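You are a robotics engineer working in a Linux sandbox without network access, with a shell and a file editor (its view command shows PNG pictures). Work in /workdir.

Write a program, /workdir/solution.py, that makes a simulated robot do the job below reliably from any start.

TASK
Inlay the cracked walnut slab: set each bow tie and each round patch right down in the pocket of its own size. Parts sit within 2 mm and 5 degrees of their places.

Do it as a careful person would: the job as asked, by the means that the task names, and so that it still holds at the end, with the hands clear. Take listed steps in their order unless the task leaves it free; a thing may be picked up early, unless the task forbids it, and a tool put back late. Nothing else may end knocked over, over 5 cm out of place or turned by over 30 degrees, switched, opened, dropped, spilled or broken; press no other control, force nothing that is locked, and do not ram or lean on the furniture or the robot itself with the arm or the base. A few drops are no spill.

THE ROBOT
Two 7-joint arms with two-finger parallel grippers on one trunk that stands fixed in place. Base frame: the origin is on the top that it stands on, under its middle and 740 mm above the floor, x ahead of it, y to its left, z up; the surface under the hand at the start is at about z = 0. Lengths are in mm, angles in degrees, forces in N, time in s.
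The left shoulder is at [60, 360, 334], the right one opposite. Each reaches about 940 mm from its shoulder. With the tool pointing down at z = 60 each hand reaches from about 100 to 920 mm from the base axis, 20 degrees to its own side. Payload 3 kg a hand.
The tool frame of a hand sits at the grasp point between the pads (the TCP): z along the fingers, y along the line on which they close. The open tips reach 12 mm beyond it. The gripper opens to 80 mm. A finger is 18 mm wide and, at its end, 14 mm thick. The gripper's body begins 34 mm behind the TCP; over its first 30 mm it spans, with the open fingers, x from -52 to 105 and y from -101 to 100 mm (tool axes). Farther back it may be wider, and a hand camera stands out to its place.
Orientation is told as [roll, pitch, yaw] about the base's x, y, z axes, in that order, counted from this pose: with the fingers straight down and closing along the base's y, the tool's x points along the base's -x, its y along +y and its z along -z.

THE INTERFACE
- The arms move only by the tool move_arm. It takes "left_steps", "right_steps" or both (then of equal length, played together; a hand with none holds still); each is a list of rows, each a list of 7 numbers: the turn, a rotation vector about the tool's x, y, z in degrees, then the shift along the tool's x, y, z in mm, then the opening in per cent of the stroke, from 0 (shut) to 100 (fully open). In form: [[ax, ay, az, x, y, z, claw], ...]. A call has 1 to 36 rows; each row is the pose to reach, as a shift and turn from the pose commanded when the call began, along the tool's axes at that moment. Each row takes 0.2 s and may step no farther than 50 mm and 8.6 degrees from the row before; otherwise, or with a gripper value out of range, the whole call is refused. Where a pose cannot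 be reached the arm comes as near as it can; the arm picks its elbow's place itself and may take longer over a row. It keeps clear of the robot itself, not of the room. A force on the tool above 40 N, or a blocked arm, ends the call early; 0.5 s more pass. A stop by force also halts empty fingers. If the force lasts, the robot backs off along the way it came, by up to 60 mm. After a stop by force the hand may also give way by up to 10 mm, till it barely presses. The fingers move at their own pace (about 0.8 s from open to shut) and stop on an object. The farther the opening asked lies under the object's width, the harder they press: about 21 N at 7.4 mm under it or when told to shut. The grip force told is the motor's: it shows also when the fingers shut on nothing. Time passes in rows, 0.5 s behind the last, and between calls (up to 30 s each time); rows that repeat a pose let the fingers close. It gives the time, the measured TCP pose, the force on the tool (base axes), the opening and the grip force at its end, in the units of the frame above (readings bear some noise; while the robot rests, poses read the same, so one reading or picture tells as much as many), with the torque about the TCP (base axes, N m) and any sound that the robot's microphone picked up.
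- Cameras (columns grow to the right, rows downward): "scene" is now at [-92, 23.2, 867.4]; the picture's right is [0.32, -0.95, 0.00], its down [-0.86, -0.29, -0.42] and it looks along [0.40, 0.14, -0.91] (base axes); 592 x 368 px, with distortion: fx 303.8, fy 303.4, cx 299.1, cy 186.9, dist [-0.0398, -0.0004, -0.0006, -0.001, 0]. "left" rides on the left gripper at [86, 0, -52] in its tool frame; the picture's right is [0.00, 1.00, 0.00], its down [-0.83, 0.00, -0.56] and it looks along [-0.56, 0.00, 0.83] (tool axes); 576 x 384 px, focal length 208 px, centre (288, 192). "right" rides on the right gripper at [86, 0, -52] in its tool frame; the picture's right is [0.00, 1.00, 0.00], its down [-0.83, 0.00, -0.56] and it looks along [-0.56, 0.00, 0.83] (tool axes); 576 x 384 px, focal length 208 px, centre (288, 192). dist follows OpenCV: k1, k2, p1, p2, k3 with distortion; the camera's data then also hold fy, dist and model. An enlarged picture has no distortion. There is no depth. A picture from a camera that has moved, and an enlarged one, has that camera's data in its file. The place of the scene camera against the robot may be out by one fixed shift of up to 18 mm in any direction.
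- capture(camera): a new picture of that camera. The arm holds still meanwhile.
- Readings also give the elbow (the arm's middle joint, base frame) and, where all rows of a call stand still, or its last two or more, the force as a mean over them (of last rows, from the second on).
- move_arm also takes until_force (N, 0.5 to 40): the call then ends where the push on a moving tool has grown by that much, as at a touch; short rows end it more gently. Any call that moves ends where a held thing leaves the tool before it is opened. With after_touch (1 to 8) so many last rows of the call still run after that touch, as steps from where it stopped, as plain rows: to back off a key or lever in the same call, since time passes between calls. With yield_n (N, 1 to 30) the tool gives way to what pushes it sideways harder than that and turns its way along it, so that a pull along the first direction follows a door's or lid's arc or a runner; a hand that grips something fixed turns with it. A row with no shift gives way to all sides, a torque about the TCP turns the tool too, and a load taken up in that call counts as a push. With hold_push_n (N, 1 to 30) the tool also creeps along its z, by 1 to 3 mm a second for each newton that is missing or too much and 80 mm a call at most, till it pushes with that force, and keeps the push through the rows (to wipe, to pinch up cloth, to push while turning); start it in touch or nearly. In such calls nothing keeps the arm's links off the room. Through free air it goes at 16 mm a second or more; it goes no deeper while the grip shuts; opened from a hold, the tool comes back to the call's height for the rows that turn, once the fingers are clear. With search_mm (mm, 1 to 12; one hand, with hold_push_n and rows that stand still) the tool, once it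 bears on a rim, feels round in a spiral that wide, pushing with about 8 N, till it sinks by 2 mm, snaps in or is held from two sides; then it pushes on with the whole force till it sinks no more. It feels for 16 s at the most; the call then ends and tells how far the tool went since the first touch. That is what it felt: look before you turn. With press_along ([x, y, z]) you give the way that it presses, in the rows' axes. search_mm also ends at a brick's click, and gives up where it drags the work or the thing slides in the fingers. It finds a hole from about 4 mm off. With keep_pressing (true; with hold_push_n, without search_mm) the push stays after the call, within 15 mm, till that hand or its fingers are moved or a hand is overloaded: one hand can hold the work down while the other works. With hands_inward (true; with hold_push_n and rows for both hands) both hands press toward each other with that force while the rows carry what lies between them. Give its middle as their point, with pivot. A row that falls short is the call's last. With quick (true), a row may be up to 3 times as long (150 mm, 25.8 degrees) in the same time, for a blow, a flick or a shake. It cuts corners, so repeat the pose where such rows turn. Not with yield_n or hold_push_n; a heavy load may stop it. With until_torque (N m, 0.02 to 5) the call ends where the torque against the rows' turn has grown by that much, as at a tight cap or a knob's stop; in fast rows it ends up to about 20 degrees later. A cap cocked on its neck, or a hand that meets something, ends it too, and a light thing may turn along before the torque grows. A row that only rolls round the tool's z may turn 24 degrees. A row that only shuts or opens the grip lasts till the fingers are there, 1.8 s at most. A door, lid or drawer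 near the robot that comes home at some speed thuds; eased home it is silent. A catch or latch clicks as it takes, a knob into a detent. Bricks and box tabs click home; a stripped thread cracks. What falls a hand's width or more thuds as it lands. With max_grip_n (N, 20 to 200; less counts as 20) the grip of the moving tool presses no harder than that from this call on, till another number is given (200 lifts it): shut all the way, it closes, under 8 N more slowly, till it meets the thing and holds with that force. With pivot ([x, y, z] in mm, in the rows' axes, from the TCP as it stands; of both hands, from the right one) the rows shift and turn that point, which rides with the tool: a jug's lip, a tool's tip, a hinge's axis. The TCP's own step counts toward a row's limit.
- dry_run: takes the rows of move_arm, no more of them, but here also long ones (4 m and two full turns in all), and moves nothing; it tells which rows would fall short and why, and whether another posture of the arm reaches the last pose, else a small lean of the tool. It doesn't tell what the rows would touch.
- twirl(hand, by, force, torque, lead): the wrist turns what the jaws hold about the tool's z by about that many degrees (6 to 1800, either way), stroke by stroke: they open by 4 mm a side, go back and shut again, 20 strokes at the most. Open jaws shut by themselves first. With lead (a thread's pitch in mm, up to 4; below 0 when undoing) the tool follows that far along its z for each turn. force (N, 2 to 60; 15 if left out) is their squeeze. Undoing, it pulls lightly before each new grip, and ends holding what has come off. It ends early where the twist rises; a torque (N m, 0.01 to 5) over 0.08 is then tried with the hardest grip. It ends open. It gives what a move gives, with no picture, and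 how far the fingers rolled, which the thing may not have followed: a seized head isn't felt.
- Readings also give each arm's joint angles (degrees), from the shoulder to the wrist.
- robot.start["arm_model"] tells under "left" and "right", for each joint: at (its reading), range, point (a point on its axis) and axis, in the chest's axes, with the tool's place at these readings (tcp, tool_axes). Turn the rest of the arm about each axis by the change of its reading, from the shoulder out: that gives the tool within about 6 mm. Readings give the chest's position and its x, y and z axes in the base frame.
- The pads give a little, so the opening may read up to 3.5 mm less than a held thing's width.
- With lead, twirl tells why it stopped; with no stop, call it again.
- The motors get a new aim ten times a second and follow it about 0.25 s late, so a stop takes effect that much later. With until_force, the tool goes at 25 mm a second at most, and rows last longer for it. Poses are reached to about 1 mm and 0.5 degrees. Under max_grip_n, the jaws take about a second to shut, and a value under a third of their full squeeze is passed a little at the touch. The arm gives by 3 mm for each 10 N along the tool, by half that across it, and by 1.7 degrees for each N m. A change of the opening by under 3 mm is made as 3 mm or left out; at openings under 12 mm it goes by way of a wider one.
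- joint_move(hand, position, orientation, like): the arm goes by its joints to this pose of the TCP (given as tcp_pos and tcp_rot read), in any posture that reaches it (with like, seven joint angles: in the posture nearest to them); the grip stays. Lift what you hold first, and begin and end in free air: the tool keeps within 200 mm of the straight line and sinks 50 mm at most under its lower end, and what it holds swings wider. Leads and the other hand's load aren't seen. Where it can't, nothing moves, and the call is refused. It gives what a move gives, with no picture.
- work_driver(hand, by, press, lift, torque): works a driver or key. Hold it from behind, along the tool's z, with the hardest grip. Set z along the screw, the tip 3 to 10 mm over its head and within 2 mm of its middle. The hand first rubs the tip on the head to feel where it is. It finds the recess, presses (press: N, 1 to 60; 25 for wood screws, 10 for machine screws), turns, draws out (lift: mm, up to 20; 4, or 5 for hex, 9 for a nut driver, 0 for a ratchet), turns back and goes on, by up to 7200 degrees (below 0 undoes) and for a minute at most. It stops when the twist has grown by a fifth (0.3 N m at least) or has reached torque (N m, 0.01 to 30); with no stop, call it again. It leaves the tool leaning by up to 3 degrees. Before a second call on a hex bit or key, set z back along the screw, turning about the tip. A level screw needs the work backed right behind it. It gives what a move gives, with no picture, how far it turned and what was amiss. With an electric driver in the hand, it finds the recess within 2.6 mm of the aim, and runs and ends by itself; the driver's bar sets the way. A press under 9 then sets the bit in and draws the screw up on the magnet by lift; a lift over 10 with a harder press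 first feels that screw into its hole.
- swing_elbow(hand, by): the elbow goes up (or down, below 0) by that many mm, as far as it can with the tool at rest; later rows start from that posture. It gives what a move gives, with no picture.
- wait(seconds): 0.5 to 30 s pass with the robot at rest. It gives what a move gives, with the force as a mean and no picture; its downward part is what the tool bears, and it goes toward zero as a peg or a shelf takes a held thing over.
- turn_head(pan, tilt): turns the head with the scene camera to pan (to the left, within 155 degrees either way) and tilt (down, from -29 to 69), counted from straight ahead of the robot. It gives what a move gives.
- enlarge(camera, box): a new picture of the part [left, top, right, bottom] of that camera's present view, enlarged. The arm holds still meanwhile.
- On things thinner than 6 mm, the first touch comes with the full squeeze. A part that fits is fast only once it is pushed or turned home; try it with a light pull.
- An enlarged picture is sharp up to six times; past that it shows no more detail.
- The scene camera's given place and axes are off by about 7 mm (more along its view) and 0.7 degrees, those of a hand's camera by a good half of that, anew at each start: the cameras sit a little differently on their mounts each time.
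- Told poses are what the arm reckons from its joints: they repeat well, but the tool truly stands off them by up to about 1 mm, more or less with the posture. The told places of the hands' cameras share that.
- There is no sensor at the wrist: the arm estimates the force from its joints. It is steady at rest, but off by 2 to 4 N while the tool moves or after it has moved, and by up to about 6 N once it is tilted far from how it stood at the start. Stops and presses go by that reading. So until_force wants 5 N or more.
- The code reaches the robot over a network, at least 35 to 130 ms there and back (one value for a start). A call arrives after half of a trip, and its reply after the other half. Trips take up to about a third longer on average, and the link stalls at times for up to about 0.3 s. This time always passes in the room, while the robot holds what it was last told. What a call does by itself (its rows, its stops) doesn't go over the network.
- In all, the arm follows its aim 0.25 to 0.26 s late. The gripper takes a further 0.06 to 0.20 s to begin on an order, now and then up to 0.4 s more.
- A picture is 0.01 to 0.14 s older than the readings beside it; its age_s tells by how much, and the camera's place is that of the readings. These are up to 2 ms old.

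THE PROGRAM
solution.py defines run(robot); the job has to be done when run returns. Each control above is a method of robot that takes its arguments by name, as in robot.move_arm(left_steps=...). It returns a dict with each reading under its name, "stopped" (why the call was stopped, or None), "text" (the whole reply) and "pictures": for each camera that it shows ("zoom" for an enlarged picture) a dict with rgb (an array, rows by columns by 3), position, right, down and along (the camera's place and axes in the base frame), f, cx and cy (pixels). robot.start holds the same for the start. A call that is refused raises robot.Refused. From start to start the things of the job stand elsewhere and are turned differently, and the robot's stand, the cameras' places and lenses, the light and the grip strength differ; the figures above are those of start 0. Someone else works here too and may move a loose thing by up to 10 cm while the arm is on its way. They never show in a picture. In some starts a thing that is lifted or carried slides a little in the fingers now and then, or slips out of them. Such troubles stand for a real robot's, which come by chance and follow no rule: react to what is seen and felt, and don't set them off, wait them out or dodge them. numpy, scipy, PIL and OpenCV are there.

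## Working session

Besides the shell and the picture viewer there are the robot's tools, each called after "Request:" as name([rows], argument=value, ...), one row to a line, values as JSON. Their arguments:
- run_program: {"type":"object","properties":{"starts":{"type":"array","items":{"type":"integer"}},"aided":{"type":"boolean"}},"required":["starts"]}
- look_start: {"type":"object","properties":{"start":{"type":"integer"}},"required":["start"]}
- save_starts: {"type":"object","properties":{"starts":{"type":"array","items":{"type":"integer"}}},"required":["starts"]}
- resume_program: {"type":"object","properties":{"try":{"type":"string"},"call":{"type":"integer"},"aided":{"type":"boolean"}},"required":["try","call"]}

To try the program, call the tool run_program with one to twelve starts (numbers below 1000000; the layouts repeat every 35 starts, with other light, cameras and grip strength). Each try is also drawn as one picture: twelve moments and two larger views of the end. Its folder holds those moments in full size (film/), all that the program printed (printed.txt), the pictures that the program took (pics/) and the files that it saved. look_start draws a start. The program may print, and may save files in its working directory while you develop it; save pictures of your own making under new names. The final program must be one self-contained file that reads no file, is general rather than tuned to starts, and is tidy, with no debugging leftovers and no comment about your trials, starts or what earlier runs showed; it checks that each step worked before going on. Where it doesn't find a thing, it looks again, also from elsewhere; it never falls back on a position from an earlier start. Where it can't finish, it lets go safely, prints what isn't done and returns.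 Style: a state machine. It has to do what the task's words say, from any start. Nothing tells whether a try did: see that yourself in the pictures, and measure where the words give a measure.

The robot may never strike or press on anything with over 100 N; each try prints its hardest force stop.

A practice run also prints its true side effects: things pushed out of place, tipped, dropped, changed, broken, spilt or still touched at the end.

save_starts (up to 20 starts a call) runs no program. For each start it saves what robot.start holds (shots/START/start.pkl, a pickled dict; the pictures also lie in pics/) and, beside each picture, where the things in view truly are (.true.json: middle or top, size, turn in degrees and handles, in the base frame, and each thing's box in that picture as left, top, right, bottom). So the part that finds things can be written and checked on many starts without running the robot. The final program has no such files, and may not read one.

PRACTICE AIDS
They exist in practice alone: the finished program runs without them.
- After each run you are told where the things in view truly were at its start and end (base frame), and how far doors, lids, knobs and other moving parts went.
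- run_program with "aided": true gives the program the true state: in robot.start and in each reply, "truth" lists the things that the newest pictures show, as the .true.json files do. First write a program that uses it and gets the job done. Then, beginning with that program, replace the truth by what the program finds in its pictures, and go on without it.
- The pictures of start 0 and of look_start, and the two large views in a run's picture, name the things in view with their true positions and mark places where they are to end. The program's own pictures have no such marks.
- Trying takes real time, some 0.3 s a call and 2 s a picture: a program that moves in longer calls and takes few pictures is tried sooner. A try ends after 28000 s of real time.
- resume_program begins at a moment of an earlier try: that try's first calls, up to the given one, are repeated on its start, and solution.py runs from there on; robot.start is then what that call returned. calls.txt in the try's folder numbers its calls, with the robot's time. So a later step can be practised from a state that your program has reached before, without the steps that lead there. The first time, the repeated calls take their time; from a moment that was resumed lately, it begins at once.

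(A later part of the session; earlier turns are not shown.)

View /workdir/tmp/a.png

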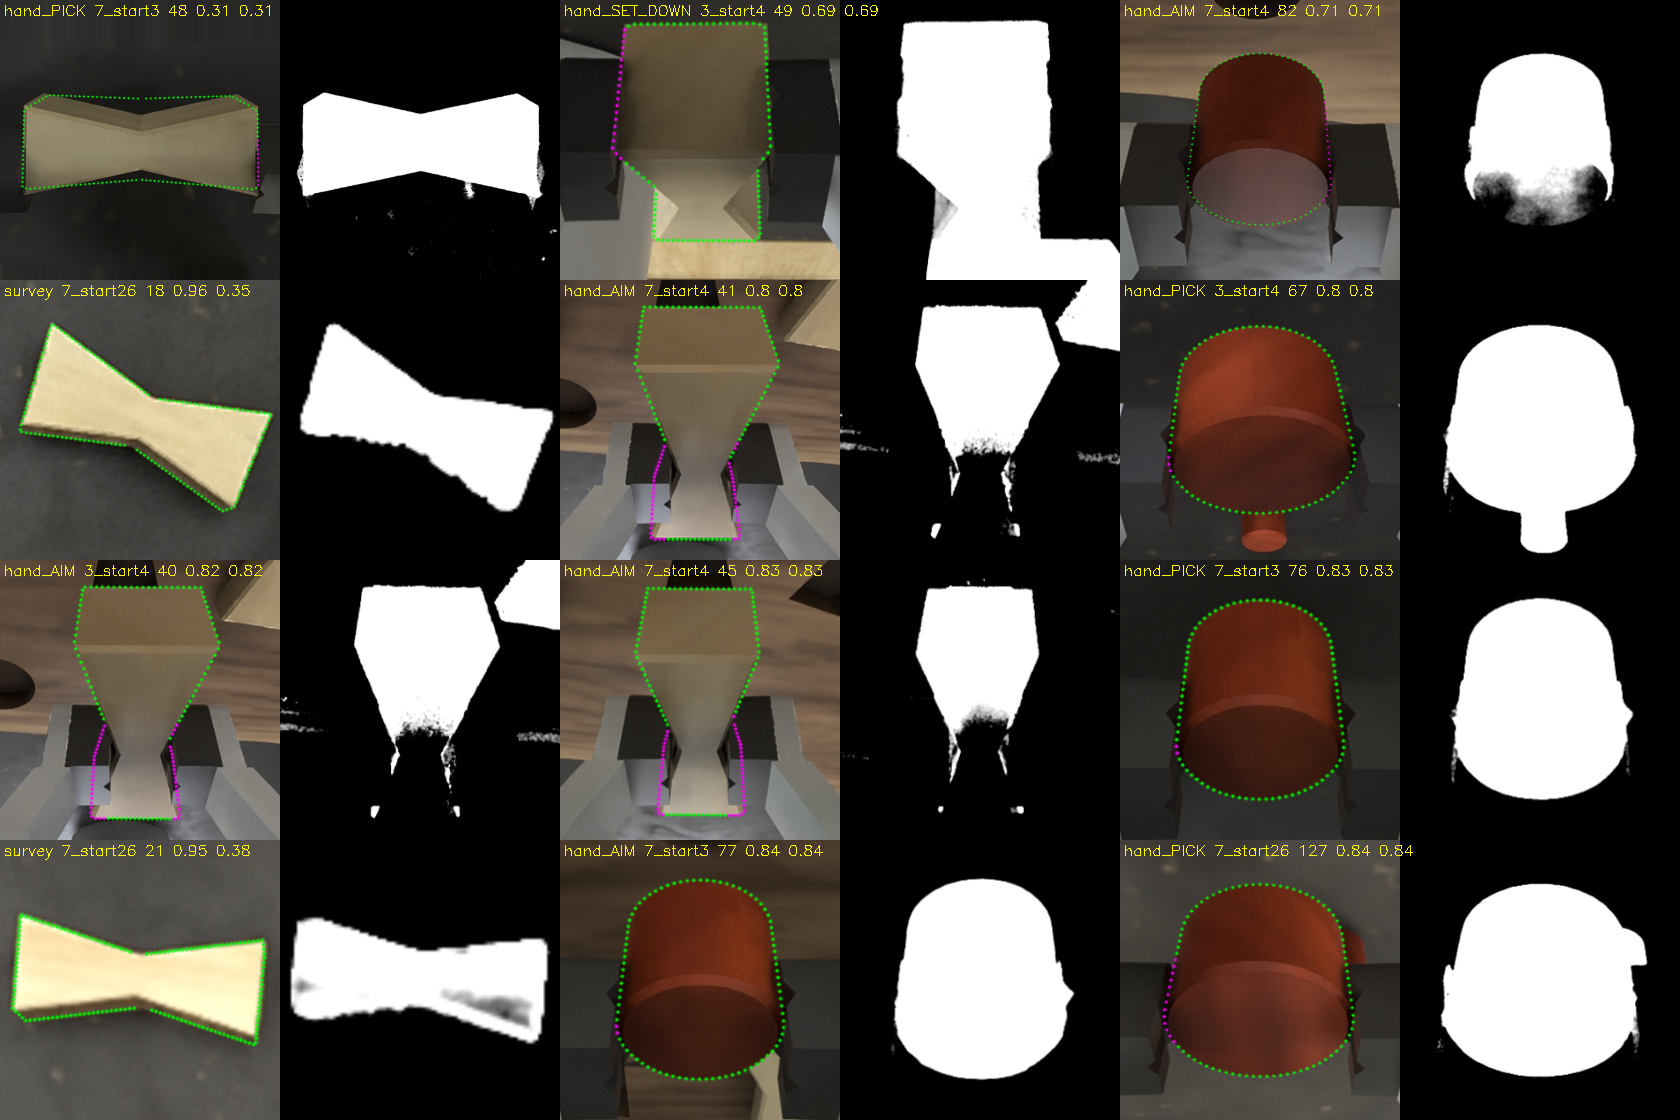

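```bash
cd /workdir; ls; ls src dev runs; wc -l src/*.py
```

```text
__pycache__
dev
pics
runs
shots
solution.py
src
start0
tmp
dev:
base.py
build.sh
c1.py
e1.py
e2.py
e3.py
e4.py
e5.py
e6.py
e7.py
e8.py
e9.py
evalset.py
geo1.py
geo2.py
k1.py
k2.py
k3.py
k4.py
k5.py
log.py
mkset.py
mont.py
p1.py
p2.py
p3.py
p4.py
v0.py
v1.py
v2.py
v3.py
w0.py
w1.py
w2.py
w3.py

runs:
002_start1
004_start0
005_start13
006_start0
006_start13
007_start11
007_start15
007_start18
007_start19
007_start2
007_start23
007_start24
007_start29
007_start3
007_start30
007_start34
007_start6
008_start4
009_start4
010_start4
011_start4
012_start4
013_start4
014_start4
015_start4
016_start8
017_start26
017_start3
017_start4

src:
a_head.py
b_vision.py
c_kin.py
d_arm.py
e_find.py
f_room.py
g_job.py
  109 src/a_head.py
  298 src/b_vision.py
  126 src/c_kin.py
  104 src/d_arm.py
  230 src/e_find.py
  373 src/f_room.py
  567 src/g_job.py
 1807 total
```

```bash
cd /workdir; cat src/a_*.py src/b_*.py
```

```text
"""Inlay the cracked walnut slab: seat every bow tie and round patch in its pocket.

Lengths are in mm, angles in degrees, forces in N.  Poses are 4 x 4 matrices in
the base frame; a part's own frame sits at its middle, with x along a bow tie.
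"""
from dataclasses import dataclass
from enum import Enum, auto
from functools import lru_cache
from itertools import compress, product

import cv2
import numpy as np
from scipy.ndimage import gaussian_filter1d
from scipy.optimize import least_squares, minimize
from scipy.sparse.csgraph import dijkstra
from scipy.spatial.transform import Rotation

# The kit, in the order of the leaflet: (form, length or diameter).
KIT = [("tie", 96), ("tie", 84), ("tie", 72), ("tie", 72), ("tie", 60), ("tie", 60),
       ("tie", 48), ("tie", 48), ("round", 35), ("round", 30), ("round", 25),
       ("round", 20), ("round", 20)]
KINDS = list(dict.fromkeys(KIT))
FORMS = ("tie", "round")
THICK = 21.0                     # of every part
CHAMFER = 1.0
TIE_END, TIE_WAIST = 0.38, 0.16  # widths as shares of the length
POCKET_PLAY = 0.15               # on each side
POCKET_DEPTH = 10.0
SLAB_TOP = 39.0
SLAB_SIZE = (470.0, 266.0)
LEAFLET_SIZE = (420.0, 193.0, 265.0)
WORK_AREA = (390.0, 630.0)       # the bench, beyond and to each side of the slab's middle
SIDE = {"left": 1, "right": -1}


# ------------------------------------------------------------------ poses

def frame(position=(0, 0, 0), axes=None):
    pose = np.eye(4)
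    pose[:3, 3] = position
    if axes is not None:
        pose[:3, :3] = axes
    return pose


def turn(vector):
    """The rotation matrix of a rotation vector."""
    return Rotation.from_rotvec(np.array(vector, float), degrees=True).as_matrix()


def turn_of(axes):
    """The rotation vector of a rotation matrix."""
    return Rotation.from_matrix(axes).as_rotvec(degrees=True)


def upright(position, yaw=0.0):
    return frame(position, turn([0, 0, yaw]))


def step(six):
    """The pose change of a shift and a rotation vector."""
    return frame(six[:3], turn(six[3:]))


def moved(pose, shift):
    return frame(pose[:3, 3] + shift, pose[:3, :3])


def between(a, b, share):
    spin = turn(share * turn_of(a[:3, :3].T @ b[:3, :3]))
    return frame(a[:3, 3] + share * (b[:3, 3] - a[:3, 3]), a[:3, :3] @ spin)


def apply(pose, points):
    return np.asarray(points, float) @ pose[:3, :3].T + pose[:3, 3]


def yaw_of(pose):
    return np.degrees(np.arctan2(pose[1, 0], pose[0, 0]))


def tilt_of(pose):
    """How far the pose's z stands off the vertical, either way up."""
    return np.degrees(np.arccos(min(1.0, abs(pose[2, 2]))))


def apart(a, b):
    """The level distance between two poses."""
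    return np.linalg.norm(a[:2, 3] - b[:2, 3])


def wrap(angle, period=360.0):
    return (angle + period / 2) % period - period / 2


def unit(v):
    return v / np.maximum(np.linalg.norm(v, axis=-1, keepdims=True), 1e-12)


inv = np.linalg.inv
UP = np.array([0.0, 0.0, 1.0])
FINGERS_DOWN = np.diag([-1.0, 1.0, -1.0])


def hand_pose(position, yaw=0.0, pitch=0.0, roll=0.0):
    axes = Rotation.from_euler("xyz", [roll, pitch, yaw], degrees=True).as_matrix()
    return frame(position, axes @ FINGERS_DOWN)


# ------------------------------------------------------------------ shapes

def rim(kind, inset):
    """The outline of a kind, drawn in by an inset, as convex polygons."""
    form, size = kind
    if form == "round":
        a = np.linspace(0, 2 * np.pi, 72, endpoint=False)
        return [np.c_[np.cos(a), np.sin(a)] * (size / 2 - inset)]
    slope = TIE_END - TIE_WAIST
    end, waist = size / 2 - inset, TIE_WAIST * size / 2 - inset * np.hypot(1, slope)
    wide = waist + slope * end
    half = np.array([[0, -waist], [end, -wide], [end, wide], [0, waist]])
    return [half, -half]


def layers(kind, levels):
    """Convex pieces made of outlines at (height, inset) levels."""
    rings = [[np.c_[p, np.full(len(p), z)] for p in rim(kind, inset)] for z, inset in levels]
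    return [np.vstack(piece) for piece in zip(*rings)]


@lru_cache(None)
def part_shape(kind):
    h = THICK / 2
    return layers(kind, [(-h, CHAMFER), (CHAMFER - h, 0), (h - CHAMFER, 0), (h, CHAMFER)])


@lru_cache(None)
def layers_coarse(kind):
    """A part's shape with fewer corners, drawn in by the half pixel that drawing it adds."""
    pieces = layers(kind, [(z * (THICK / 2 - 0.5), 0.5) for z in (-1, 1)])
    return [piece[::3 if kind[0] == "round" else 1] for piece in pieces]


@lru_cache(None)
def pocket_shape(kind):
    return layers(kind, [(0, -POCKET_PLAY)])


def half_size(kind):
    form, size = kind
    return np.array([size, size * TIE_END if form == "tie" else size, THICK]) / 2


def corners(half):
    return np.array([[x, y, z] for x in (-1, 1) for y in (-1, 1) for z in (-1, 1)]) * half


@dataclass(eq=False)
class Box:
    pose: np.ndarray
    half: np.ndarray

    def distance(self, points):
        out = np.abs(apply(inv(self.pose), points)) - self.half
        return np.linalg.norm(np.maximum(out, 0), axis=-1) + np.minimum(out.max(-1), 0)

    def blocks(self, eye, points):
        """Whether the box lies between an eye and each point."""
        local = inv(self.pose)
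        start = apply(local, eye)
        way = apply(local, points) - start + 1e-9
        a, b = (-self.half - start) / way, (self.half - start) / way
        enter, leave = np.minimum(a, b).max(-1), np.maximum(a, b).min(-1)
        return (enter < leave) & (enter < 1) & (leave > 0)


class Drum(Box):
    """An upright cylinder."""

    def distance(self, points):
        x, y, z = np.moveaxis(apply(inv(self.pose), points), -1, 0)
        return super().distance(apply(self.pose, np.stack([np.hypot(x, y), 0 * y, z], -1)))


def hand_boxes(tool, width):
    """What hides things from a hand's own camera: its fingers and its body."""
    boxes = [Box(tool @ frame([0, 0, -64]), np.array([24, 105, 31]))]
    for s in (-1, 1):
        boxes.append(Box(tool @ frame([0, s * (width / 2 + 9), 0]), np.array([11, 8.5, 14])))
        boxes.append(Box(tool @ frame([0, s * (width / 2 + 19), -22]), np.array([13, 15, 13])))
    return boxes


# ------------------------------------------------------------------ pictures

BLEED = 0.7  # how many pixels a colour spreads past its edge


class View:
    """A picture, the pose of its camera, and the things known to stand in its way."""

    def __init__(self, picture, mount, cast, blockers):
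        axes = np.stack([picture[k] for k in ("right", "down", "along")], 1)
        self.told = frame(picture["position"], Rotation.from_matrix(axes).as_matrix())
        self.pose = self.told @ mount
        self.f = picture["f"]
        self.centre = np.array([picture["cx"], picture["cy"]]) - 0.5
        self.rgb = picture["rgb"].astype(np.float32)
        self.size = np.array(self.rgb.shape[1::-1])
        self.blockers = list(blockers)
        log = np.log(cv2.GaussianBlur(self.rgb, (0, 0), 0.8) + 4)
        self.hue = -np.diff(log, axis=-1) - np.float32(cast)  # log red/green, log green/blue
        self.light = log[..., 1]

    def balance(self):
        """Make the dark bench grey, and give the change of hue that this took."""
        cast = np.median(self.hue[self.light < np.percentile(self.light, 30)], 0)
        self.hue -= cast
        return cast

    def project(self, points, pose=None):
        local = apply(inv(self.pose if pose is None else pose), points)
        return local[..., :2] / np.maximum(local[..., 2:], 1e-3) * self.f + self.centre

    def pixels_per_mm(self, point):
        return self.f / max(apply(inv(self.pose), point)[2], 1.0)

    def sees(self, points, border=3):
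        uv = self.project(points)
        seen = ((uv >= border) & (uv < self.size - border)).all(-1)
        for box in self.blockers:
            seen &= ~box.blocks(self.pose[:3, 3], points)
        return seen

    def sample(self, image, points):
        uv = self.project(points).astype(np.float32)
        return cv2.remap(np.float32(image), uv[..., 0], uv[..., 1], cv2.INTER_LINEAR)

    def stuff(self, form):
        """How much each pixel looks like maple (for a tie) or red wood (for a round)."""
        red, yellow = self.hue[..., 0], self.hue[..., 1]
        if form == "round":
            return ramp(red - 0.5 * np.maximum(yellow, 0), 0.19, 0.27)
        maple = (ramp(yellow, 0.05, 0.11) * ramp(red, -0.07, -0.03)
                 * ramp(0.68 * yellow - red, -0.02, 0.02))
        strength = maple * yellow * np.exp(self.light)  # weak where maple only tints a shadow
        return maple * ramp(strength / (cv2.blur(strength, (7, 7)).max() + 1e-3), 0.1, 0.2)

    def walnut(self):
        red, yellow = self.hue[..., 0], self.hue[..., 1]
        return ramp(red, 0.06, 0.12) * ramp(red - 0.45 * yellow, -0.02, 0.03)

    def paper(self):
        grey = ramp(-np.abs(self.hue).max(-1), -0.25, -0.15)
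        return grey * ramp(self.light - np.percentile(self.light, 15), 0.6, 0.9)


def ramp(x, low, high):
    return np.clip((x - low) / (high - low), 0, 1)


def grid(low, high, z):
    """A level grid of points, 1 mm apart, with x along its columns."""
    x, y = np.meshgrid(np.arange(low[0], high[0]), np.arange(low[1], high[1]))
    return np.stack([x, y, np.full(x.shape, z)], -1).astype(float)


def visible(view, points):
    """Which points of a grid a view shows."""
    coarse = view.sees(points[::4, ::4]).astype(np.uint8)
    return cv2.resize(coarse, points.shape[1::-1], interpolation=cv2.INTER_NEAREST) > 0


@lru_cache(None)
def stencil(kind, yaw):
    """Weights that give 1 on an outline of this kind with nothing round it."""
    half = kind[1] // 2 + 12

    def drawn(inset):
        image = np.zeros((2 * half + 1,) * 2, np.uint8)
        for polygon in rim(kind, inset):
            points = polygon @ turn([0, 0, yaw])[:2, :2].T + half
            cv2.fillConvexPoly(image, np.int32(np.round(points * 16)), 1, shift=4)
        return image.astype(np.float32)
    inside, around = drawn(1.0), drawn(-4.0) - drawn(-1.0)
    return inside / inside.sum() - around / around.sum()


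def find_outlines(plan, low, kinds, least):
    """The outlines of these kinds in a top view, best first: (kind, [x, y], yaw, score)."""
    count, _, boxes, _ = cv2.connectedComponentsWithStats(np.uint8(plan > 0.5))
    marks = np.zeros(plan.shape, np.uint8)
    for x, y, w, h, area in boxes[1:]:
        if area > 100:
            marks[max(y - 6, 0):y + h + 6, max(x - 6, 0):x + w + 6] = 1
    count, _, boxes, _ = cv2.connectedComponentsWithStats(marks)
    found = []
    for x, y, w, h, _ in boxes[1:]:
        patch = np.float32(plan[y:y + h, x:x + w])
        tries = [(k, yaw) for k in kinds if k[1] < np.hypot(w, h)
                 for yaw in (range(-90, 90, 5) if k[0] == "tie" else [0])]
        best, which = np.zeros(patch.shape, np.float32), np.zeros(patch.shape, int)
        for i, (kind, yaw) in enumerate(tries):
            score = cv2.filter2D(patch, -1, stencil(kind, yaw), borderType=cv2.BORDER_CONSTANT)
            which[score > best] = i
            best = np.maximum(best, score)
        while best.max() > least:
            row, column = np.unravel_index(best.argmax(), best.shape)
            kind, yaw = tries[which[row, column]]
            found.append((kind, np.array(low) + [x + column, y + row], yaw, float(best.max())))
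            box = corners(half_size(kind) + 6)[::2, :2] @ turn([0, 0, yaw])[:2, :2].T
            cv2.fillConvexPoly(best, cv2.convexHull(np.int32(box + [column, row])), 0)
    return sorted(found, key=lambda f: -f[3])


def silhouette(view, pieces, pose):
    """Points (in the shape's frame) round a shape's outline in a view, and outward normals."""
    hulls = []
    for piece in pieces:
        uv = view.project(apply(pose, piece))
        order = cv2.convexHull(np.float32(uv), returnPoints=False).ravel()
        order = np.append(order, order[0])
        hulls.append((piece[order], uv[order]))
    points, normals = [], []
    for i, (solid, flat) in enumerate(hulls):
        sides = np.diff(flat, axis=0)
        length = np.linalg.norm(sides, axis=1) + 1e-9
        ends = np.cumsum(length)
        stations = (np.arange(90) + 0.5) / 90 * ends[-1]
        k = np.searchsorted(ends, stations)
        share = 1 - (ends[k] - stations) / length[k]
        point = solid[k] + share[:, None] * (solid[k + 1] - solid[k])
        uv = view.project(apply(pose, point))
        normal = unit(sides[k] @ [[0, -1], [1, 0]])
        normal *= np.sign(((uv - flat.mean(0)) * normal).sum(1))[:, None]
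        for _, other in hulls[:i] + hulls[i + 1:]:
            free = [cv2.pointPolygonTest(np.float32(other), tuple(p), True) < -2 for p in uv]
            point, normal, uv = point[free], normal[free], uv[free]
        points.append(point)
        normals.append(normal)
    return np.vstack(points), np.vstack(normals)


def find_edges(view, mask, uv, normals, reach):
    """Where along each normal (pixels) a mask ends, where the picture's own edge lies next to
    that, and whether the mask clearly ends at all."""
    steps = np.arange(-reach - 6, reach + 6.1, 0.5)
    lines = np.float32(uv[:, None] + normals[:, None] * steps[:, None])

    def along(image):
        return cv2.remap(image, lines[..., 0], lines[..., 1], cv2.INTER_LINEAR,
                         borderMode=cv2.BORDER_REPLICATE)
    fall = -gaussian_filter1d(along(np.float32(mask)), 3.0, axis=1, order=1) * 7.5
    fall[:, np.abs(steps) > reach] = 0
    at = (fall * (1 - 0.4 * np.abs(steps) / reach)).argmax(1)
    rows = np.arange(len(uv))
    rough, clear = steps[at] - BLEED, fall[rows, at] > 0.3
    change = np.linalg.norm(gaussian_filter1d(along(view.rgb), 1.6, axis=1, order=1), axis=-1)
    a, b, c = change[:, :-2], change[:, 1:-1], change[:, 2:]
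    at = (b * (b >= a) * (b >= c) * np.exp(-((steps[1:-1] - rough[:, None]) / 2.1) ** 2)).argmax(1)
    a, b, c = a[rows, at], b[rows, at], c[rows, at]
    return rough, steps[at + 1] + np.clip(0.25 * (c - a) / (2 * b - a - c + 1e-6), -1, 1), clear


@dataclass
class Fit:
    pose: np.ndarray
    scale: float
    seen: float   # the share of the outline that is in view
    agree: float  # the share of that which lies on an edge


def fit_shape(view, mask, pieces, guess, slack, reach=4.0, stretch=1e-4):
    """Fit a shape's outline to the edges of a mask.

    slack holds the expected errors of the guess along and about its own axes, stretch
    that of the size; reach is how far off (mm) the edges may lie at first.
    """
    sigma = np.append(np.maximum(slack, 1e-3), stretch)
    x = np.zeros(7)
    per_mm = view.pixels_per_mm(guess[:3, 3])

    def image_of(x, points):
        return view.project(apply(guess @ step(x[:6]), points * (1 + x[6])))
    for share in (1, 1, 0.6, 0.35, 0.2, 0, 0):
        pose = guess @ step(x[:6])
        points, normals = silhouette(view, pieces, pose)
        seen = view.sees(apply(pose, points))
        if seen.sum() < 12:
            return Fit(pose, 1.0, 0.0, 0.0)
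        points, normals = points[seen], normals[seen]
        span = max(share * reach * per_mm, 0.8 * per_mm, 3.0)
        uv = image_of(x, points)
        rough, fine, clear = find_edges(view, mask, uv, normals, span)
        slope = np.stack([((image_of(x + d, points) - uv) * normals).sum(1) / 1e-3
                          for d in np.eye(7) * 1e-3], 1)
        noise = max(0.3 * share * span, 0.25 * per_mm, 0.6)
        for _ in range(6):
            gone = ((image_of(x, points) - uv) * normals).sum(1)
            finer = (share == 0) & (np.abs(fine - gone) < np.abs(rough - gone) + noise)
            miss = np.where(finer, fine, rough) - gone
            weight = clear / (1 + (miss / noise) ** 2) ** 2 / (1 + share * 3) ** 2
            normal = slope.T @ (slope * weight[:, None]) + np.diag(sigma ** -2.0)
            x = x + np.linalg.solve(normal, slope.T @ (weight * miss) - x / sigma ** 2)
    good = clear & (np.abs(miss) < max(1.1, 0.4 * per_mm))
    return Fit(guess @ step(x[:6]), 1 + x[6], seen.mean(), good.mean())
```

```bash
cd /workdir; cat src/c_*.py src/d_*.py src/e_*.py
```

```text
# ------------------------------------------------------------------ arm geometry

def spins(axis, angles):
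    """Rotation matrices about one axis by many angles (radians)."""
    k = np.cross(np.eye(3), axis)
    a = np.asarray(angles)[..., None, None]
    return np.eye(3) + np.sin(a) * k + (1 - np.cos(a)) * (k @ k)


def angle_about(axis, u, v):
    """The turn about an axis that brings u toward v (radians)."""
    return np.arctan2(np.cross(u, v) @ axis, (u * v).sum(-1) - (u @ axis) * (v @ axis))


def two_turns(first, second, u, v, branch):
    """Angles a, b about two square axes with spin(first, a) spin(second, b) u = v."""
    along_first, along_second = v @ first, u @ second
    rest = (u * u).sum(-1) - along_first ** 2 - along_second ** 2
    across = branch * np.sqrt(np.where(rest >= 0, rest, np.nan))
    middle = (along_first[..., None] * first + along_second[..., None] * second
              + across[..., None] * np.cross(first, second))
    return angle_about(first, middle, v), angle_about(second, u, middle)


def rotate(matrices, v):
    return (matrices @ v[..., None])[..., 0]


POST = np.array([[0, 0, 15, 50], [0, 0, 60, 42], [35, 0, 95, 32], [-25, 0, 95, 32],
                 [-80, 0, 100, 35]] + [[17 - 0.226 * z, 0, z, 32] for z in range(130, 900, 40)])
GRIPPER = np.array([[0, y, z, 26] for y in (-78, -39, 0, 39, 78) for z in (-59, -95)]
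                   + [[90, 0, -60, 22], [55, 0, -80, 14], [-38, 0, -60, 20]], float)


class Chain:
    """One arm's kinematics, and balls that cover its links."""

    def __init__(self, model, chest, tool, side):
        self.at = np.array(model["at"])
        self.low, self.high = np.array(model["range"]).T
        self.point = np.array(model["point"]) + chest
        self.axis = unit(np.array(model["axis"]))
        self.tool = tool
        self.shoulder = shoulder = self.point[0]
        elbow, wrist, flange = self.point[[3, 4, 6]]
        foot, axis, z = shoulder * [1, 1, 0], self.axis, tool[:3, 2]
        upper = unit(self.point[2] - shoulder)
        fore = axis[4] * np.sign(axis[4] @ (wrist - elbow))
        inner = -side * axis[5]
        self.base = Drum(frame(foot), np.array([102, 102, 145]))
        balls = [(0, foot + [0, 0, h], 73) for h in range(160, 300, 40)]
        balls += [(1, shoulder + s * axis[1], 76) for s in (-78, -39, 0, 39, 78)]
        balls += [(2, shoulder + s * upper, 60) for s in (80, 150, 220)]
        balls += [(3, elbow + s * axis[3], 60) for s in (-55, 0, 55)]
        balls += [(4, wrist - s * fore, 57) for s in (340, 280, 220)]
        balls += [(5, wrist - s * fore + t * inner, r)
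                  for s, t, r in ((150, 50, 42), (80, 80, 36), (0, 70, 52))]
        balls += [(6, wrist, 46)] + [(6, flange - s * z, 46) for s in (150, 107, 65)]
        balls += [(7, flange - 30 * z, 46)]
        balls += [(7, apply(tool, b[:3]), b[3]) for b in GRIPPER]
        self.link, self.centre, self.radius = (np.array(c) for c in zip(*balls))

    def carried(self, q):
        """How far each link has come from the model's posture, as rotations and shifts."""
        change = np.radians(np.atleast_2d(q) - self.at)
        rot, shift = [np.tile(np.eye(3), (len(change), 1, 1))], [np.zeros((len(change), 3))]
        for j in range(7):
            own = spins(self.axis[j], change[:, j])
            shift.append(shift[-1] + rotate(rot[-1], self.point[j] - own @ self.point[j]))
            rot.append(rot[-1] @ own)
        return np.stack(rot, 1), np.stack(shift, 1)

    def place(self, q):
        """The balls' centres and the tool's pose in each posture."""
        rot, shift = self.carried(q)
        centres = rotate(rot[:, self.link], self.centre) + shift[:, self.link]
        tools = np.tile(np.eye(4), (len(rot), 1, 1))
        tools[:, :3, :3], tools[:, :3, 3] = rot[:, 7], shift[:, 7]
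        return centres, tools @ self.tool

    def postures(self, pose, spare=2.5):
        """A fine sample of the postures that reach a pose, with room in every joint."""
        a, shoulder, elbow, wrist = self.axis, self.shoulder, self.point[3], self.point[4]
        last = np.radians(np.arange(self.low[6], self.high[6], 2.0) - self.at[6])
        last = np.tile(last, 4)
        wrist_way = np.repeat([1, 1, -1, -1], len(last) // 4)
        shoulder_way = np.repeat([1, -1, 1, -1], len(last) // 4)
        goal = pose @ inv(self.tool)
        undo = spins(a[6], -last)
        whole = goal[:3, :3] @ undo
        reach = apply(goal, undo @ (wrist - self.point[6]) + self.point[6]) - shoulder
        u, v = wrist - elbow, shoulder - elbow
        with np.errstate(invalid="ignore"):
            cosine = (u @ u + v @ v - (reach ** 2).sum(1)) / (2 * np.sqrt((u @ u) * (v @ v)))
            inside = angle_about(a[3], u, v)
            bend = inside - np.sign(inside) * np.arccos(cosine)
        bent = spins(a[3], bend)
        back = bent.transpose(0, 2, 1) @ v - u
        q5, q6 = two_turns(a[4], a[5], -rotate(whole.transpose(0, 2, 1), reach), back, wrist_way)
        first = whole @ (bent @ spins(a[4], q5) @ spins(a[5], q6)).transpose(0, 2, 1)
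        q1, q2 = two_turns(a[0], a[1], np.tile(a[2], (len(last), 1)), first @ a[2], shoulder_way)
        rest = (spins(a[0], q1) @ spins(a[1], q2)).transpose(0, 2, 1) @ first
        q3 = angle_about(a[2], np.tile(a[1], (len(last), 1)), rest @ a[1])
        q = self.at + np.degrees(np.stack([q1, q2, q3, bend, q5, q6, last], 1))
        middle = (self.low + self.high) / 2
        q = middle + wrap(q[np.isfinite(q).all(1)] - middle)
        return q[((q > self.low + spare) & (q < self.high - spare)).all(1)]

    def effort(self, q):
        """How far postures are from the easy one, with the elbow up and no joint near its end."""
        spare = np.minimum(q - self.low, self.high - q)
        return (np.abs(q[:, 2]) + 0.4 * np.abs(q[:, 4]) + 4 * np.maximum(15 - spare, 0).sum(1)
                + 3 * np.maximum(55 - q[:, 3], 0))

    def own_gap(self, centres, others):
        """The least gap between the arm and itself, the head's post or other balls."""
        def gap(mine, where, radii):
            far = np.linalg.norm(centres[:, mine, None] - where[:, None], axis=-1)
            return (far - self.radius[mine, None] - radii).min((1, 2))
        trunk, upper = self.link <= 1, self.link == 2
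        return np.minimum.reduce([
            gap(self.link >= 5, centres[:, trunk], self.radius[trunk]),
            gap(self.link >= 6, centres[:, upper], self.radius[upper]),
            gap(self.link >= 2, others[None, :, :3], others[:, 3])])


# ------------------------------------------------------------------ one arm and its camera

CAMERA = frame([86, 0, -52], np.array([[0, 1, 0], [-0.829, 0, -0.559], [-0.559, 0, 0.829]]).T)
STROKE = 80.0


class Arm:
    """Moves one hand, keeps its readings, and takes pictures with its camera."""

    def __init__(self, robot, name):
        self.robot, self.name, self.side = robot, name, SIDE[name]
        self.read(robot.start)
        self.chain = Chain(robot.start["arm_model"][name],
                           np.array(robot.start["chest position"]), self.pose, self.side)
        aside = self.chain.postures(hand_pose([490, self.side * 620, 430], self.side * 30))
        self.parked = aside[self.chain.effort(aside).argmin()]
        self.opening = self.width
        self.mount = np.eye(4)  # the camera's true place against its told one
        self.cast = np.zeros(2)  # the camera's colour cast
        self.lens = robot.start["pictures"][name]

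    def read(self, reply):
        def own(key):
            return np.array(reply[f"{self.name}_{key}"], float)
        self.pose = hand_pose(own("tcp_pos"), *own("tcp_rot")[::-1])
        self.joints, self.width = own("joint angles"), float(own("width"))
        self.force, self.stopped = own("contact_force"), reply.get("stopped")

    def play(self, rows, **options):
        claw = float(np.clip(100 * self.opening / STROKE, 0, 100))
        steps = [[*map(float, row), claw] for row in rows]
        self.read(self.robot.move_arm(**{f"{self.name}_steps": steps}, **options))

    def rows_to(self, goal, pace):
        change = inv(self.pose) @ goal
        row = np.r_[turn_of(change[:3, :3]), change[:3, 3]]
        count = int(max(np.linalg.norm(row[:3]) / 6, np.linalg.norm(row[3:]) / pace)) + 1
        return [row * (k + 1) / count for k in range(count)]

    def go(self, goal, pace=25.0, **options):
        """Move the tool straight to a pose, by pace mm a row.  True if nothing stopped it."""
        while True:
            rows = self.rows_to(goal, pace)
            self.play(rows[:36], **options)
            if self.stopped or len(rows) <= 36:
                return not self.stopped

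    def miss(self, goal):
        """How far the tool is off a pose, as the shift of a point 40 mm from the TCP."""
        change = inv(self.pose) @ goal
        return np.hypot(np.linalg.norm(change[:3, 3]), 0.7 * np.linalg.norm(turn_of(change[:3, :3])))

    def push(self, force, **options):
        """Press straight down with a force."""
        down = -self.pose[2, :3]
        self.play([np.zeros(6)] * 3, hold_push_n=force, press_along=down.tolist(), **options)

    def rest(self):
        self.read(self.robot.wait(seconds=0.6))

    def jaws(self, opening):
        self.opening = opening
        self.play([np.zeros(6)] * 2)

    def swing(self, posture):
        """Go to a posture by the joints.  True if it got there."""
        pose = self.chain.place(posture)[1][0]
        angles = Rotation.from_matrix(pose[:3, :3] @ FINGERS_DOWN).as_euler("xyz", degrees=True)
        try:
            self.read(self.robot.joint_move(hand=self.name, position=pose[:3, 3].tolist(),
                                            orientation=angles.tolist(), like=posture.tolist()))
        except self.robot.Refused:
            self.stopped = None
            return False
        return not self.stopped

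    def follow(self, route, stride):
        """Go through postures in hops of at most stride mm.  Gives the hop that failed, if any."""
        for goal in route:
            line = np.linspace(self.joints, goal, 9)
            length = np.linalg.norm(np.diff(self.chain.place(line)[1][:, :3, 3], axis=0), axis=1).sum()
            hops = int(max(length / stride, np.abs(goal - self.joints).max() / 60)) + 1
            for posture in np.linspace(self.joints, goal, hops + 1)[1:]:
                if not self.swing(posture) or np.abs(self.joints - posture).max() > 25:
                    return posture
        return None

    def look(self, points=None, blockers=()):
        """A view from the hand's camera, enlarged to the given points if there are any."""
        if points is None:
            picture = self.robot.capture(camera=self.name)["pictures"][self.name]
        else:
            local = apply(inv(self.pose @ CAMERA @ self.mount), points)
            uv = (local[:, :2] / np.maximum(local[:, 2:], 10) * self.lens["f"]
                  + [self.lens["cx"], self.lens["cy"]])
            size = np.array(self.lens["rgb"].shape[1::-1])
            low, high = uv.min(0).clip(0, size), uv.max(0).clip(0, size)
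            span = size * np.clip(((high - low) / size).max(), 1 / 6, 1)
            low = ((low + high - span) / 2).clip(0, size - span)
            box = [int(round(v)) for v in (*low, *(low + span))]
            picture = self.robot.enlarge(camera=self.name, box=box)["pictures"]["zoom"]
        return View(picture, self.mount, self.cast, [*hand_boxes(self.pose, self.width), *blockers])


# ------------------------------------------------------------------ finding things

@dataclass(eq=False)
class Part:
    kind: tuple
    pose: np.ndarray
    examined: bool = False  # its pose comes from several views, and need not be level

    @property
    def box(self):
        return Box(self.pose, half_size(self.kind))


@dataclass(eq=False)
class Pocket:
    kind: tuple
    pose: np.ndarray  # at the middle of its rim
    filled: bool = False
    failures: int = 0

    @property
    def seat(self):
        return moved(self.pose, [0, 0, THICK / 2 - POCKET_DEPTH])


def leaflet_boxes(pose):
    """Boxes that cover a folded leaflet standing at a pose, with room to spare."""
    length, depth, height = LEAFLET_SIZE
    return [Box(pose @ frame([0, 0, (k + 0.5) * height / 5]),
                np.array([length / 2, depth / 2 * (1 - k / 5), height / 10]) + 8) for k in range(5)]


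def top_view(views, mask_of, points):
    """A mask over a grid of points, as all the views that show a point agree on it."""
    plan = np.full(points.shape[:2], np.inf)
    for view in views:
        plan = np.where(visible(view, points), np.minimum(plan, view.sample(mask_of(view), points)), plan)
    return np.where(np.isfinite(plan), plan, 0)


def find_slab(views):
    """The box of the slab, or None."""
    low = np.array([50, -650])
    plan = np.uint8(top_view(views, View.walnut, grid(low, [700, 650], SLAB_TOP)) > 0.5)
    plan = cv2.morphologyEx(plan, cv2.MORPH_CLOSE, np.ones((9, 9)))
    plan = cv2.morphologyEx(plan, cv2.MORPH_OPEN, np.ones((35, 35)))
    for outline in cv2.findContours(plan, cv2.RETR_EXTERNAL, cv2.CHAIN_APPROX_SIMPLE)[0]:
        middle, size, yaw = cv2.minAreaRect(outline)
        if np.abs(np.sort(size)[::-1] - SLAB_SIZE).max() < 45:
            pose = upright([*(low + middle), SLAB_TOP / 2], yaw + 90 * (size[0] < size[1]))
            return Box(pose, np.array([*SLAB_SIZE, SLAB_TOP]) / 2)
    return None


def find_leaflet(view, slab):
    """The pose of the leaflet, from the line where its paper meets the bench, or None."""
    x, y = slab.pose[:2, 3]
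    points = grid([x + SLAB_SIZE[1] / 2, y - 480], [x + WORK_AREA[0], y + 480], 0)
    paper = cv2.morphologyEx(np.uint8(top_view([view], View.paper, points) > 0.5),
                             cv2.MORPH_OPEN, np.ones((7, 3)))
    rows = np.flatnonzero(paper.any(1))
    front = points[rows, paper[rows].argmax(1)]
    foot, best = front[:0], 0
    for yaw in np.arange(-35, 35, 0.5):
        depth = front @ turn([0, 0, yaw])[:, 0]
        near = np.abs(depth[::8, None] - depth) < 2.5
        if near.sum(1).max(initial=0) > len(foot):
            foot, best = front[near[near.sum(1).argmax()]], yaw
    if len(foot) < 0.7 * LEAFLET_SIZE[0]:
        return None
    axes = turn([0, 0, best])
    ends = np.percentile(foot @ axes[:, 1], [0.5, 99.5])
    if abs(ends[1] - ends[0] - LEAFLET_SIZE[0]) > 25:
        return None
    return upright(axes @ [np.mean(foot @ axes[:, 0]) + LEAFLET_SIZE[1] / 2, ends.mean(), 0], best + 90)


def fit_pocket(view, kind, guess, stretch=1e-4):
    spin = 3 if kind[0] == "tie" else 0
    return fit_shape(view, -view.light / 0.7, pocket_shape(kind), guess, [3, 3, 0.3, 0, 0, spin],
                     stretch=stretch)


def find_pockets(view, slab):
    """The empty pockets that a view shows whole."""
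    outline = apply(slab.pose, corners(slab.half))
    low = np.round(outline.min(0)[:2])
    points = grid(low, outline.max(0)[:2], SLAB_TOP)
    light = np.uint8(view.sample(view.light, points) * 40)
    dark = (cv2.medianBlur(light, 81).astype(float) - light) / 40
    plan = ramp(dark, 0.2, 0.55) * visible(view, points) * (slab.distance(points - [0, 0, 20]) < -8)
    pockets = []
    for kind, place, yaw, _ in find_outlines(plan, low, KINDS, 0.5):
        fit = fit_pocket(view, kind, upright([*place, SLAB_TOP], yaw), stretch=0.04)
        if fit.seen > 0.9 and fit.agree > 0.5 and sum(p.kind == kind for p in pockets) < KIT.count(kind):
            pockets.append(Pocket(kind, fit.pose))
    return pockets


def calibrate(views, sightings, pockets):
    """The camera's mount and the pockets' places that make several views agree.

    sightings holds the pockets found in each view.  Also gives the median misfit in mm.
    """
    pairs = []
    for view, found in zip(views, sightings):
        for seen, (i, pocket) in product(found, enumerate(pockets)):
            if seen.kind == pocket.kind and apart(seen.pose, pocket.pose) < 22:
                pairs.append((view, i, view.project(seen.pose[:3, 3])))
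    start = np.array([p.pose[:3, 3] for p in pockets])

    def places(x):
        return start + np.c_[x[6:].reshape(-1, 2), np.zeros(len(start))]

    def misfit(x):
        at, mount = places(x), step(x[:6])
        return np.concatenate([(view.project(at[i], view.told @ mount) - uv) / view.pixels_per_mm(at[i])
                               for view, i, uv in pairs])
    doubt = np.r_[6, 6, 8, 0.6, 0.6, 0.6, np.full(2 * len(start), 15)] / 0.3
    x = least_squares(lambda x: np.r_[misfit(x), x / doubt], np.zeros(len(doubt)),
                      loss="soft_l1", f_scale=0.3).x
    return step(x[:6]), places(x), np.median(np.abs(misfit(x)))


def fit_part(view, part, reach=4.0):
    """Fit a part that lies still."""
    spin = 4 if part.kind[0] == "tie" else 0
    slack = [1.5, 1.5, 1.5, 2, 2, spin / 2] if part.examined else [3, 3, 0.6, 0, 0, spin]
    return fit_shape(view, view.stuff(part.kind[0]), part_shape(part.kind), part.pose, slack, reach,
                     stretch=0.004)


def find_parts(view, low, high, slab):
    """The parts that lie flat on the bench in an area."""
    foot, top = grid(low, high, 3), grid(low, high, THICK - 3)
    shown = visible(view, top) & (slab.distance(top) > -12)
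    parts = []
    for form in FORMS:
        mask, kinds = view.stuff(form), [k for k in KINDS if k[0] == form]
        plan = np.minimum(view.sample(mask, foot), view.sample(mask, top)) * shown
        for kind, place, yaw, _ in find_outlines(plan, low, kinds, 0.5):
            guess = upright([*place, THICK / 2], yaw)
            fits = {k: fit_part(view, Part(k, guess)) for k in kinds if abs(k[1] - kind[1]) <= 12}
            kind, fit = max(fits.items(), key=lambda item: item[1].agree)
            if fit.seen > 0.6 and fit.agree > 0.6:
                parts.append(Part(kind, fit.pose))
    return parts


def covered(view, parts, margin):
    """The pixels that show one of these parts, grown by a margin in mm."""
    image = np.zeros(view.light.shape, np.uint8)
    for part in parts:
        if view.pixels_per_mm(part.pose[:3, 3]) < view.f / 60:
            for piece in layers(part.kind, [(z * (THICK / 2 + margin), -margin) for z in (-1, 1)]):
                uv = view.project(apply(part.pose, piece))
                cv2.fillConvexPoly(image, cv2.convexHull(np.int32(np.round(uv))), 1)
    return image


def find_strays(view, low, high, slab, known):
    """Where an area shows the wood of a part that is none of the known ones: (form, place)."""
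    points = grid(low, high, THICK / 2)
    points[..., 2] += SLAB_TOP * (slab.distance(points) < 0)
    free = visible(view, points) & (view.sample(covered(view, known, 4), points) == 0)
    strays = []
    for form in FORMS:
        plan = np.uint8((view.sample(view.stuff(form), points) > 0.6) & free)
        plan = cv2.morphologyEx(plan, cv2.MORPH_OPEN, np.ones((7, 7)))
        _, _, boxes, middles = cv2.connectedComponentsWithStats(plan)
        strays += [(form, points[int(y), int(x)]) for (*_, size), (x, y) in zip(boxes[1:], middles[1:])
                   if 170 < size < 8000]
    return strays


def settled(part):
    """The same part, with the axes that its symmetry leaves free pointing upward."""
    axes = part.pose[:3, :3]
    if part.kind[0] == "round" and tilt_of(part.pose) > 3:
        axes = axes @ turn([0, 0, np.degrees(np.arctan2(axes[2, 1], axes[2, 0]))])
    flips = [np.diag(f) for f in ((1, 1, 1), (1, -1, -1), (-1, 1, -1), (-1, -1, 1))]
    axes = max((axes @ flip for flip in flips), key=lambda a: a[2, 2] + np.abs(a[2]) @ a[2] * 4)
    return Part(part.kind, frame(part.pose[:3, 3], axes), part.examined)


def find_any_pose(views, kinds, place, slab, known):
    """The part near a place, however it lies, whose outline best matches several views; or None."""
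    masks = [view.stuff(kinds[0][0]) * (1 - covered(view, known, 1.5)) for view in views]
    low = place[:2] - 80

    def plans(z):
        points = grid(low, low + 160, z)
        return points, [view.sample(mask, points) > 0.5 for view, mask in zip(views, masks)]
    height = max(range(8, 90, 3), key=lambda z: np.min(plans(z)[1], 0).sum())
    points, seen = plans(height)
    core = np.min(seen, 0)
    if core.sum() < 60:
        return None
    middle = points[core].mean(0)
    shown = [visible(view, points) & (view.sample(covered(view, known, 1.5), points) == 0)
             for view in views]
    floor = SLAB_TOP * (slab.distance(middle * [1, 1, 0] + 20 * UP) < -18)

    def mismatch(kind, pose):
        pieces = [apply(pose, piece) for piece in layers_coarse(kind)]
        both = either = 0
        for view, plan, care in zip(views, seen, shown):
            eye, drawn = view.pose[:3, 3], np.zeros(plan.shape, np.uint8)
            for piece in pieces:
                rays = np.maximum(piece, [-np.inf, -np.inf, floor]) - eye
                flat = eye[:2] + rays[:, :2] * (height - eye[2]) / rays[:, 2:] - low
                cv2.fillConvexPoly(drawn, cv2.convexHull(np.int32(flat * 16)), 1, shift=4)
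            both += np.count_nonzero(drawn & plan & care)
            either += np.count_nonzero((drawn | plan) & care)
        sunk = max(floor - POCKET_DEPTH * (floor > 0) - min(p[:, 2].min() for p in pieces), 0)
        return 1 - both / max(either, 1) + 0.01 * sunk

    def polish(kind, pose):
        result = minimize(lambda x: mismatch(kind, pose @ step(x)), np.zeros(6), method="Nelder-Mead",
                          options={"initial_simplex": np.vstack([np.zeros(6), np.diag([4, 4, 4, 12, 12, 12])]),
                                   "xatol": 0.3, "fatol": 0.002})
        return result.fun, kind, pose @ step(result.x)
    turns = product(range(0, 180, 15), (-60, -30, 0, 30, 60, 90), range(0, 180, 30))
    poses = [frame(middle, Rotation.from_euler("ZYX", t, degrees=True).as_matrix()) for t in turns]
    found = [polish(kind, pose) for kind in kinds
             for pose in sorted(poses, key=lambda p: mismatch(kind, p))[:6]]
    misfit, kind, pose = polish(*min(found, key=lambda f: f[0])[1:])
    return settled(Part(kind, pose, examined=True)) if misfit < 0.4 else None
```

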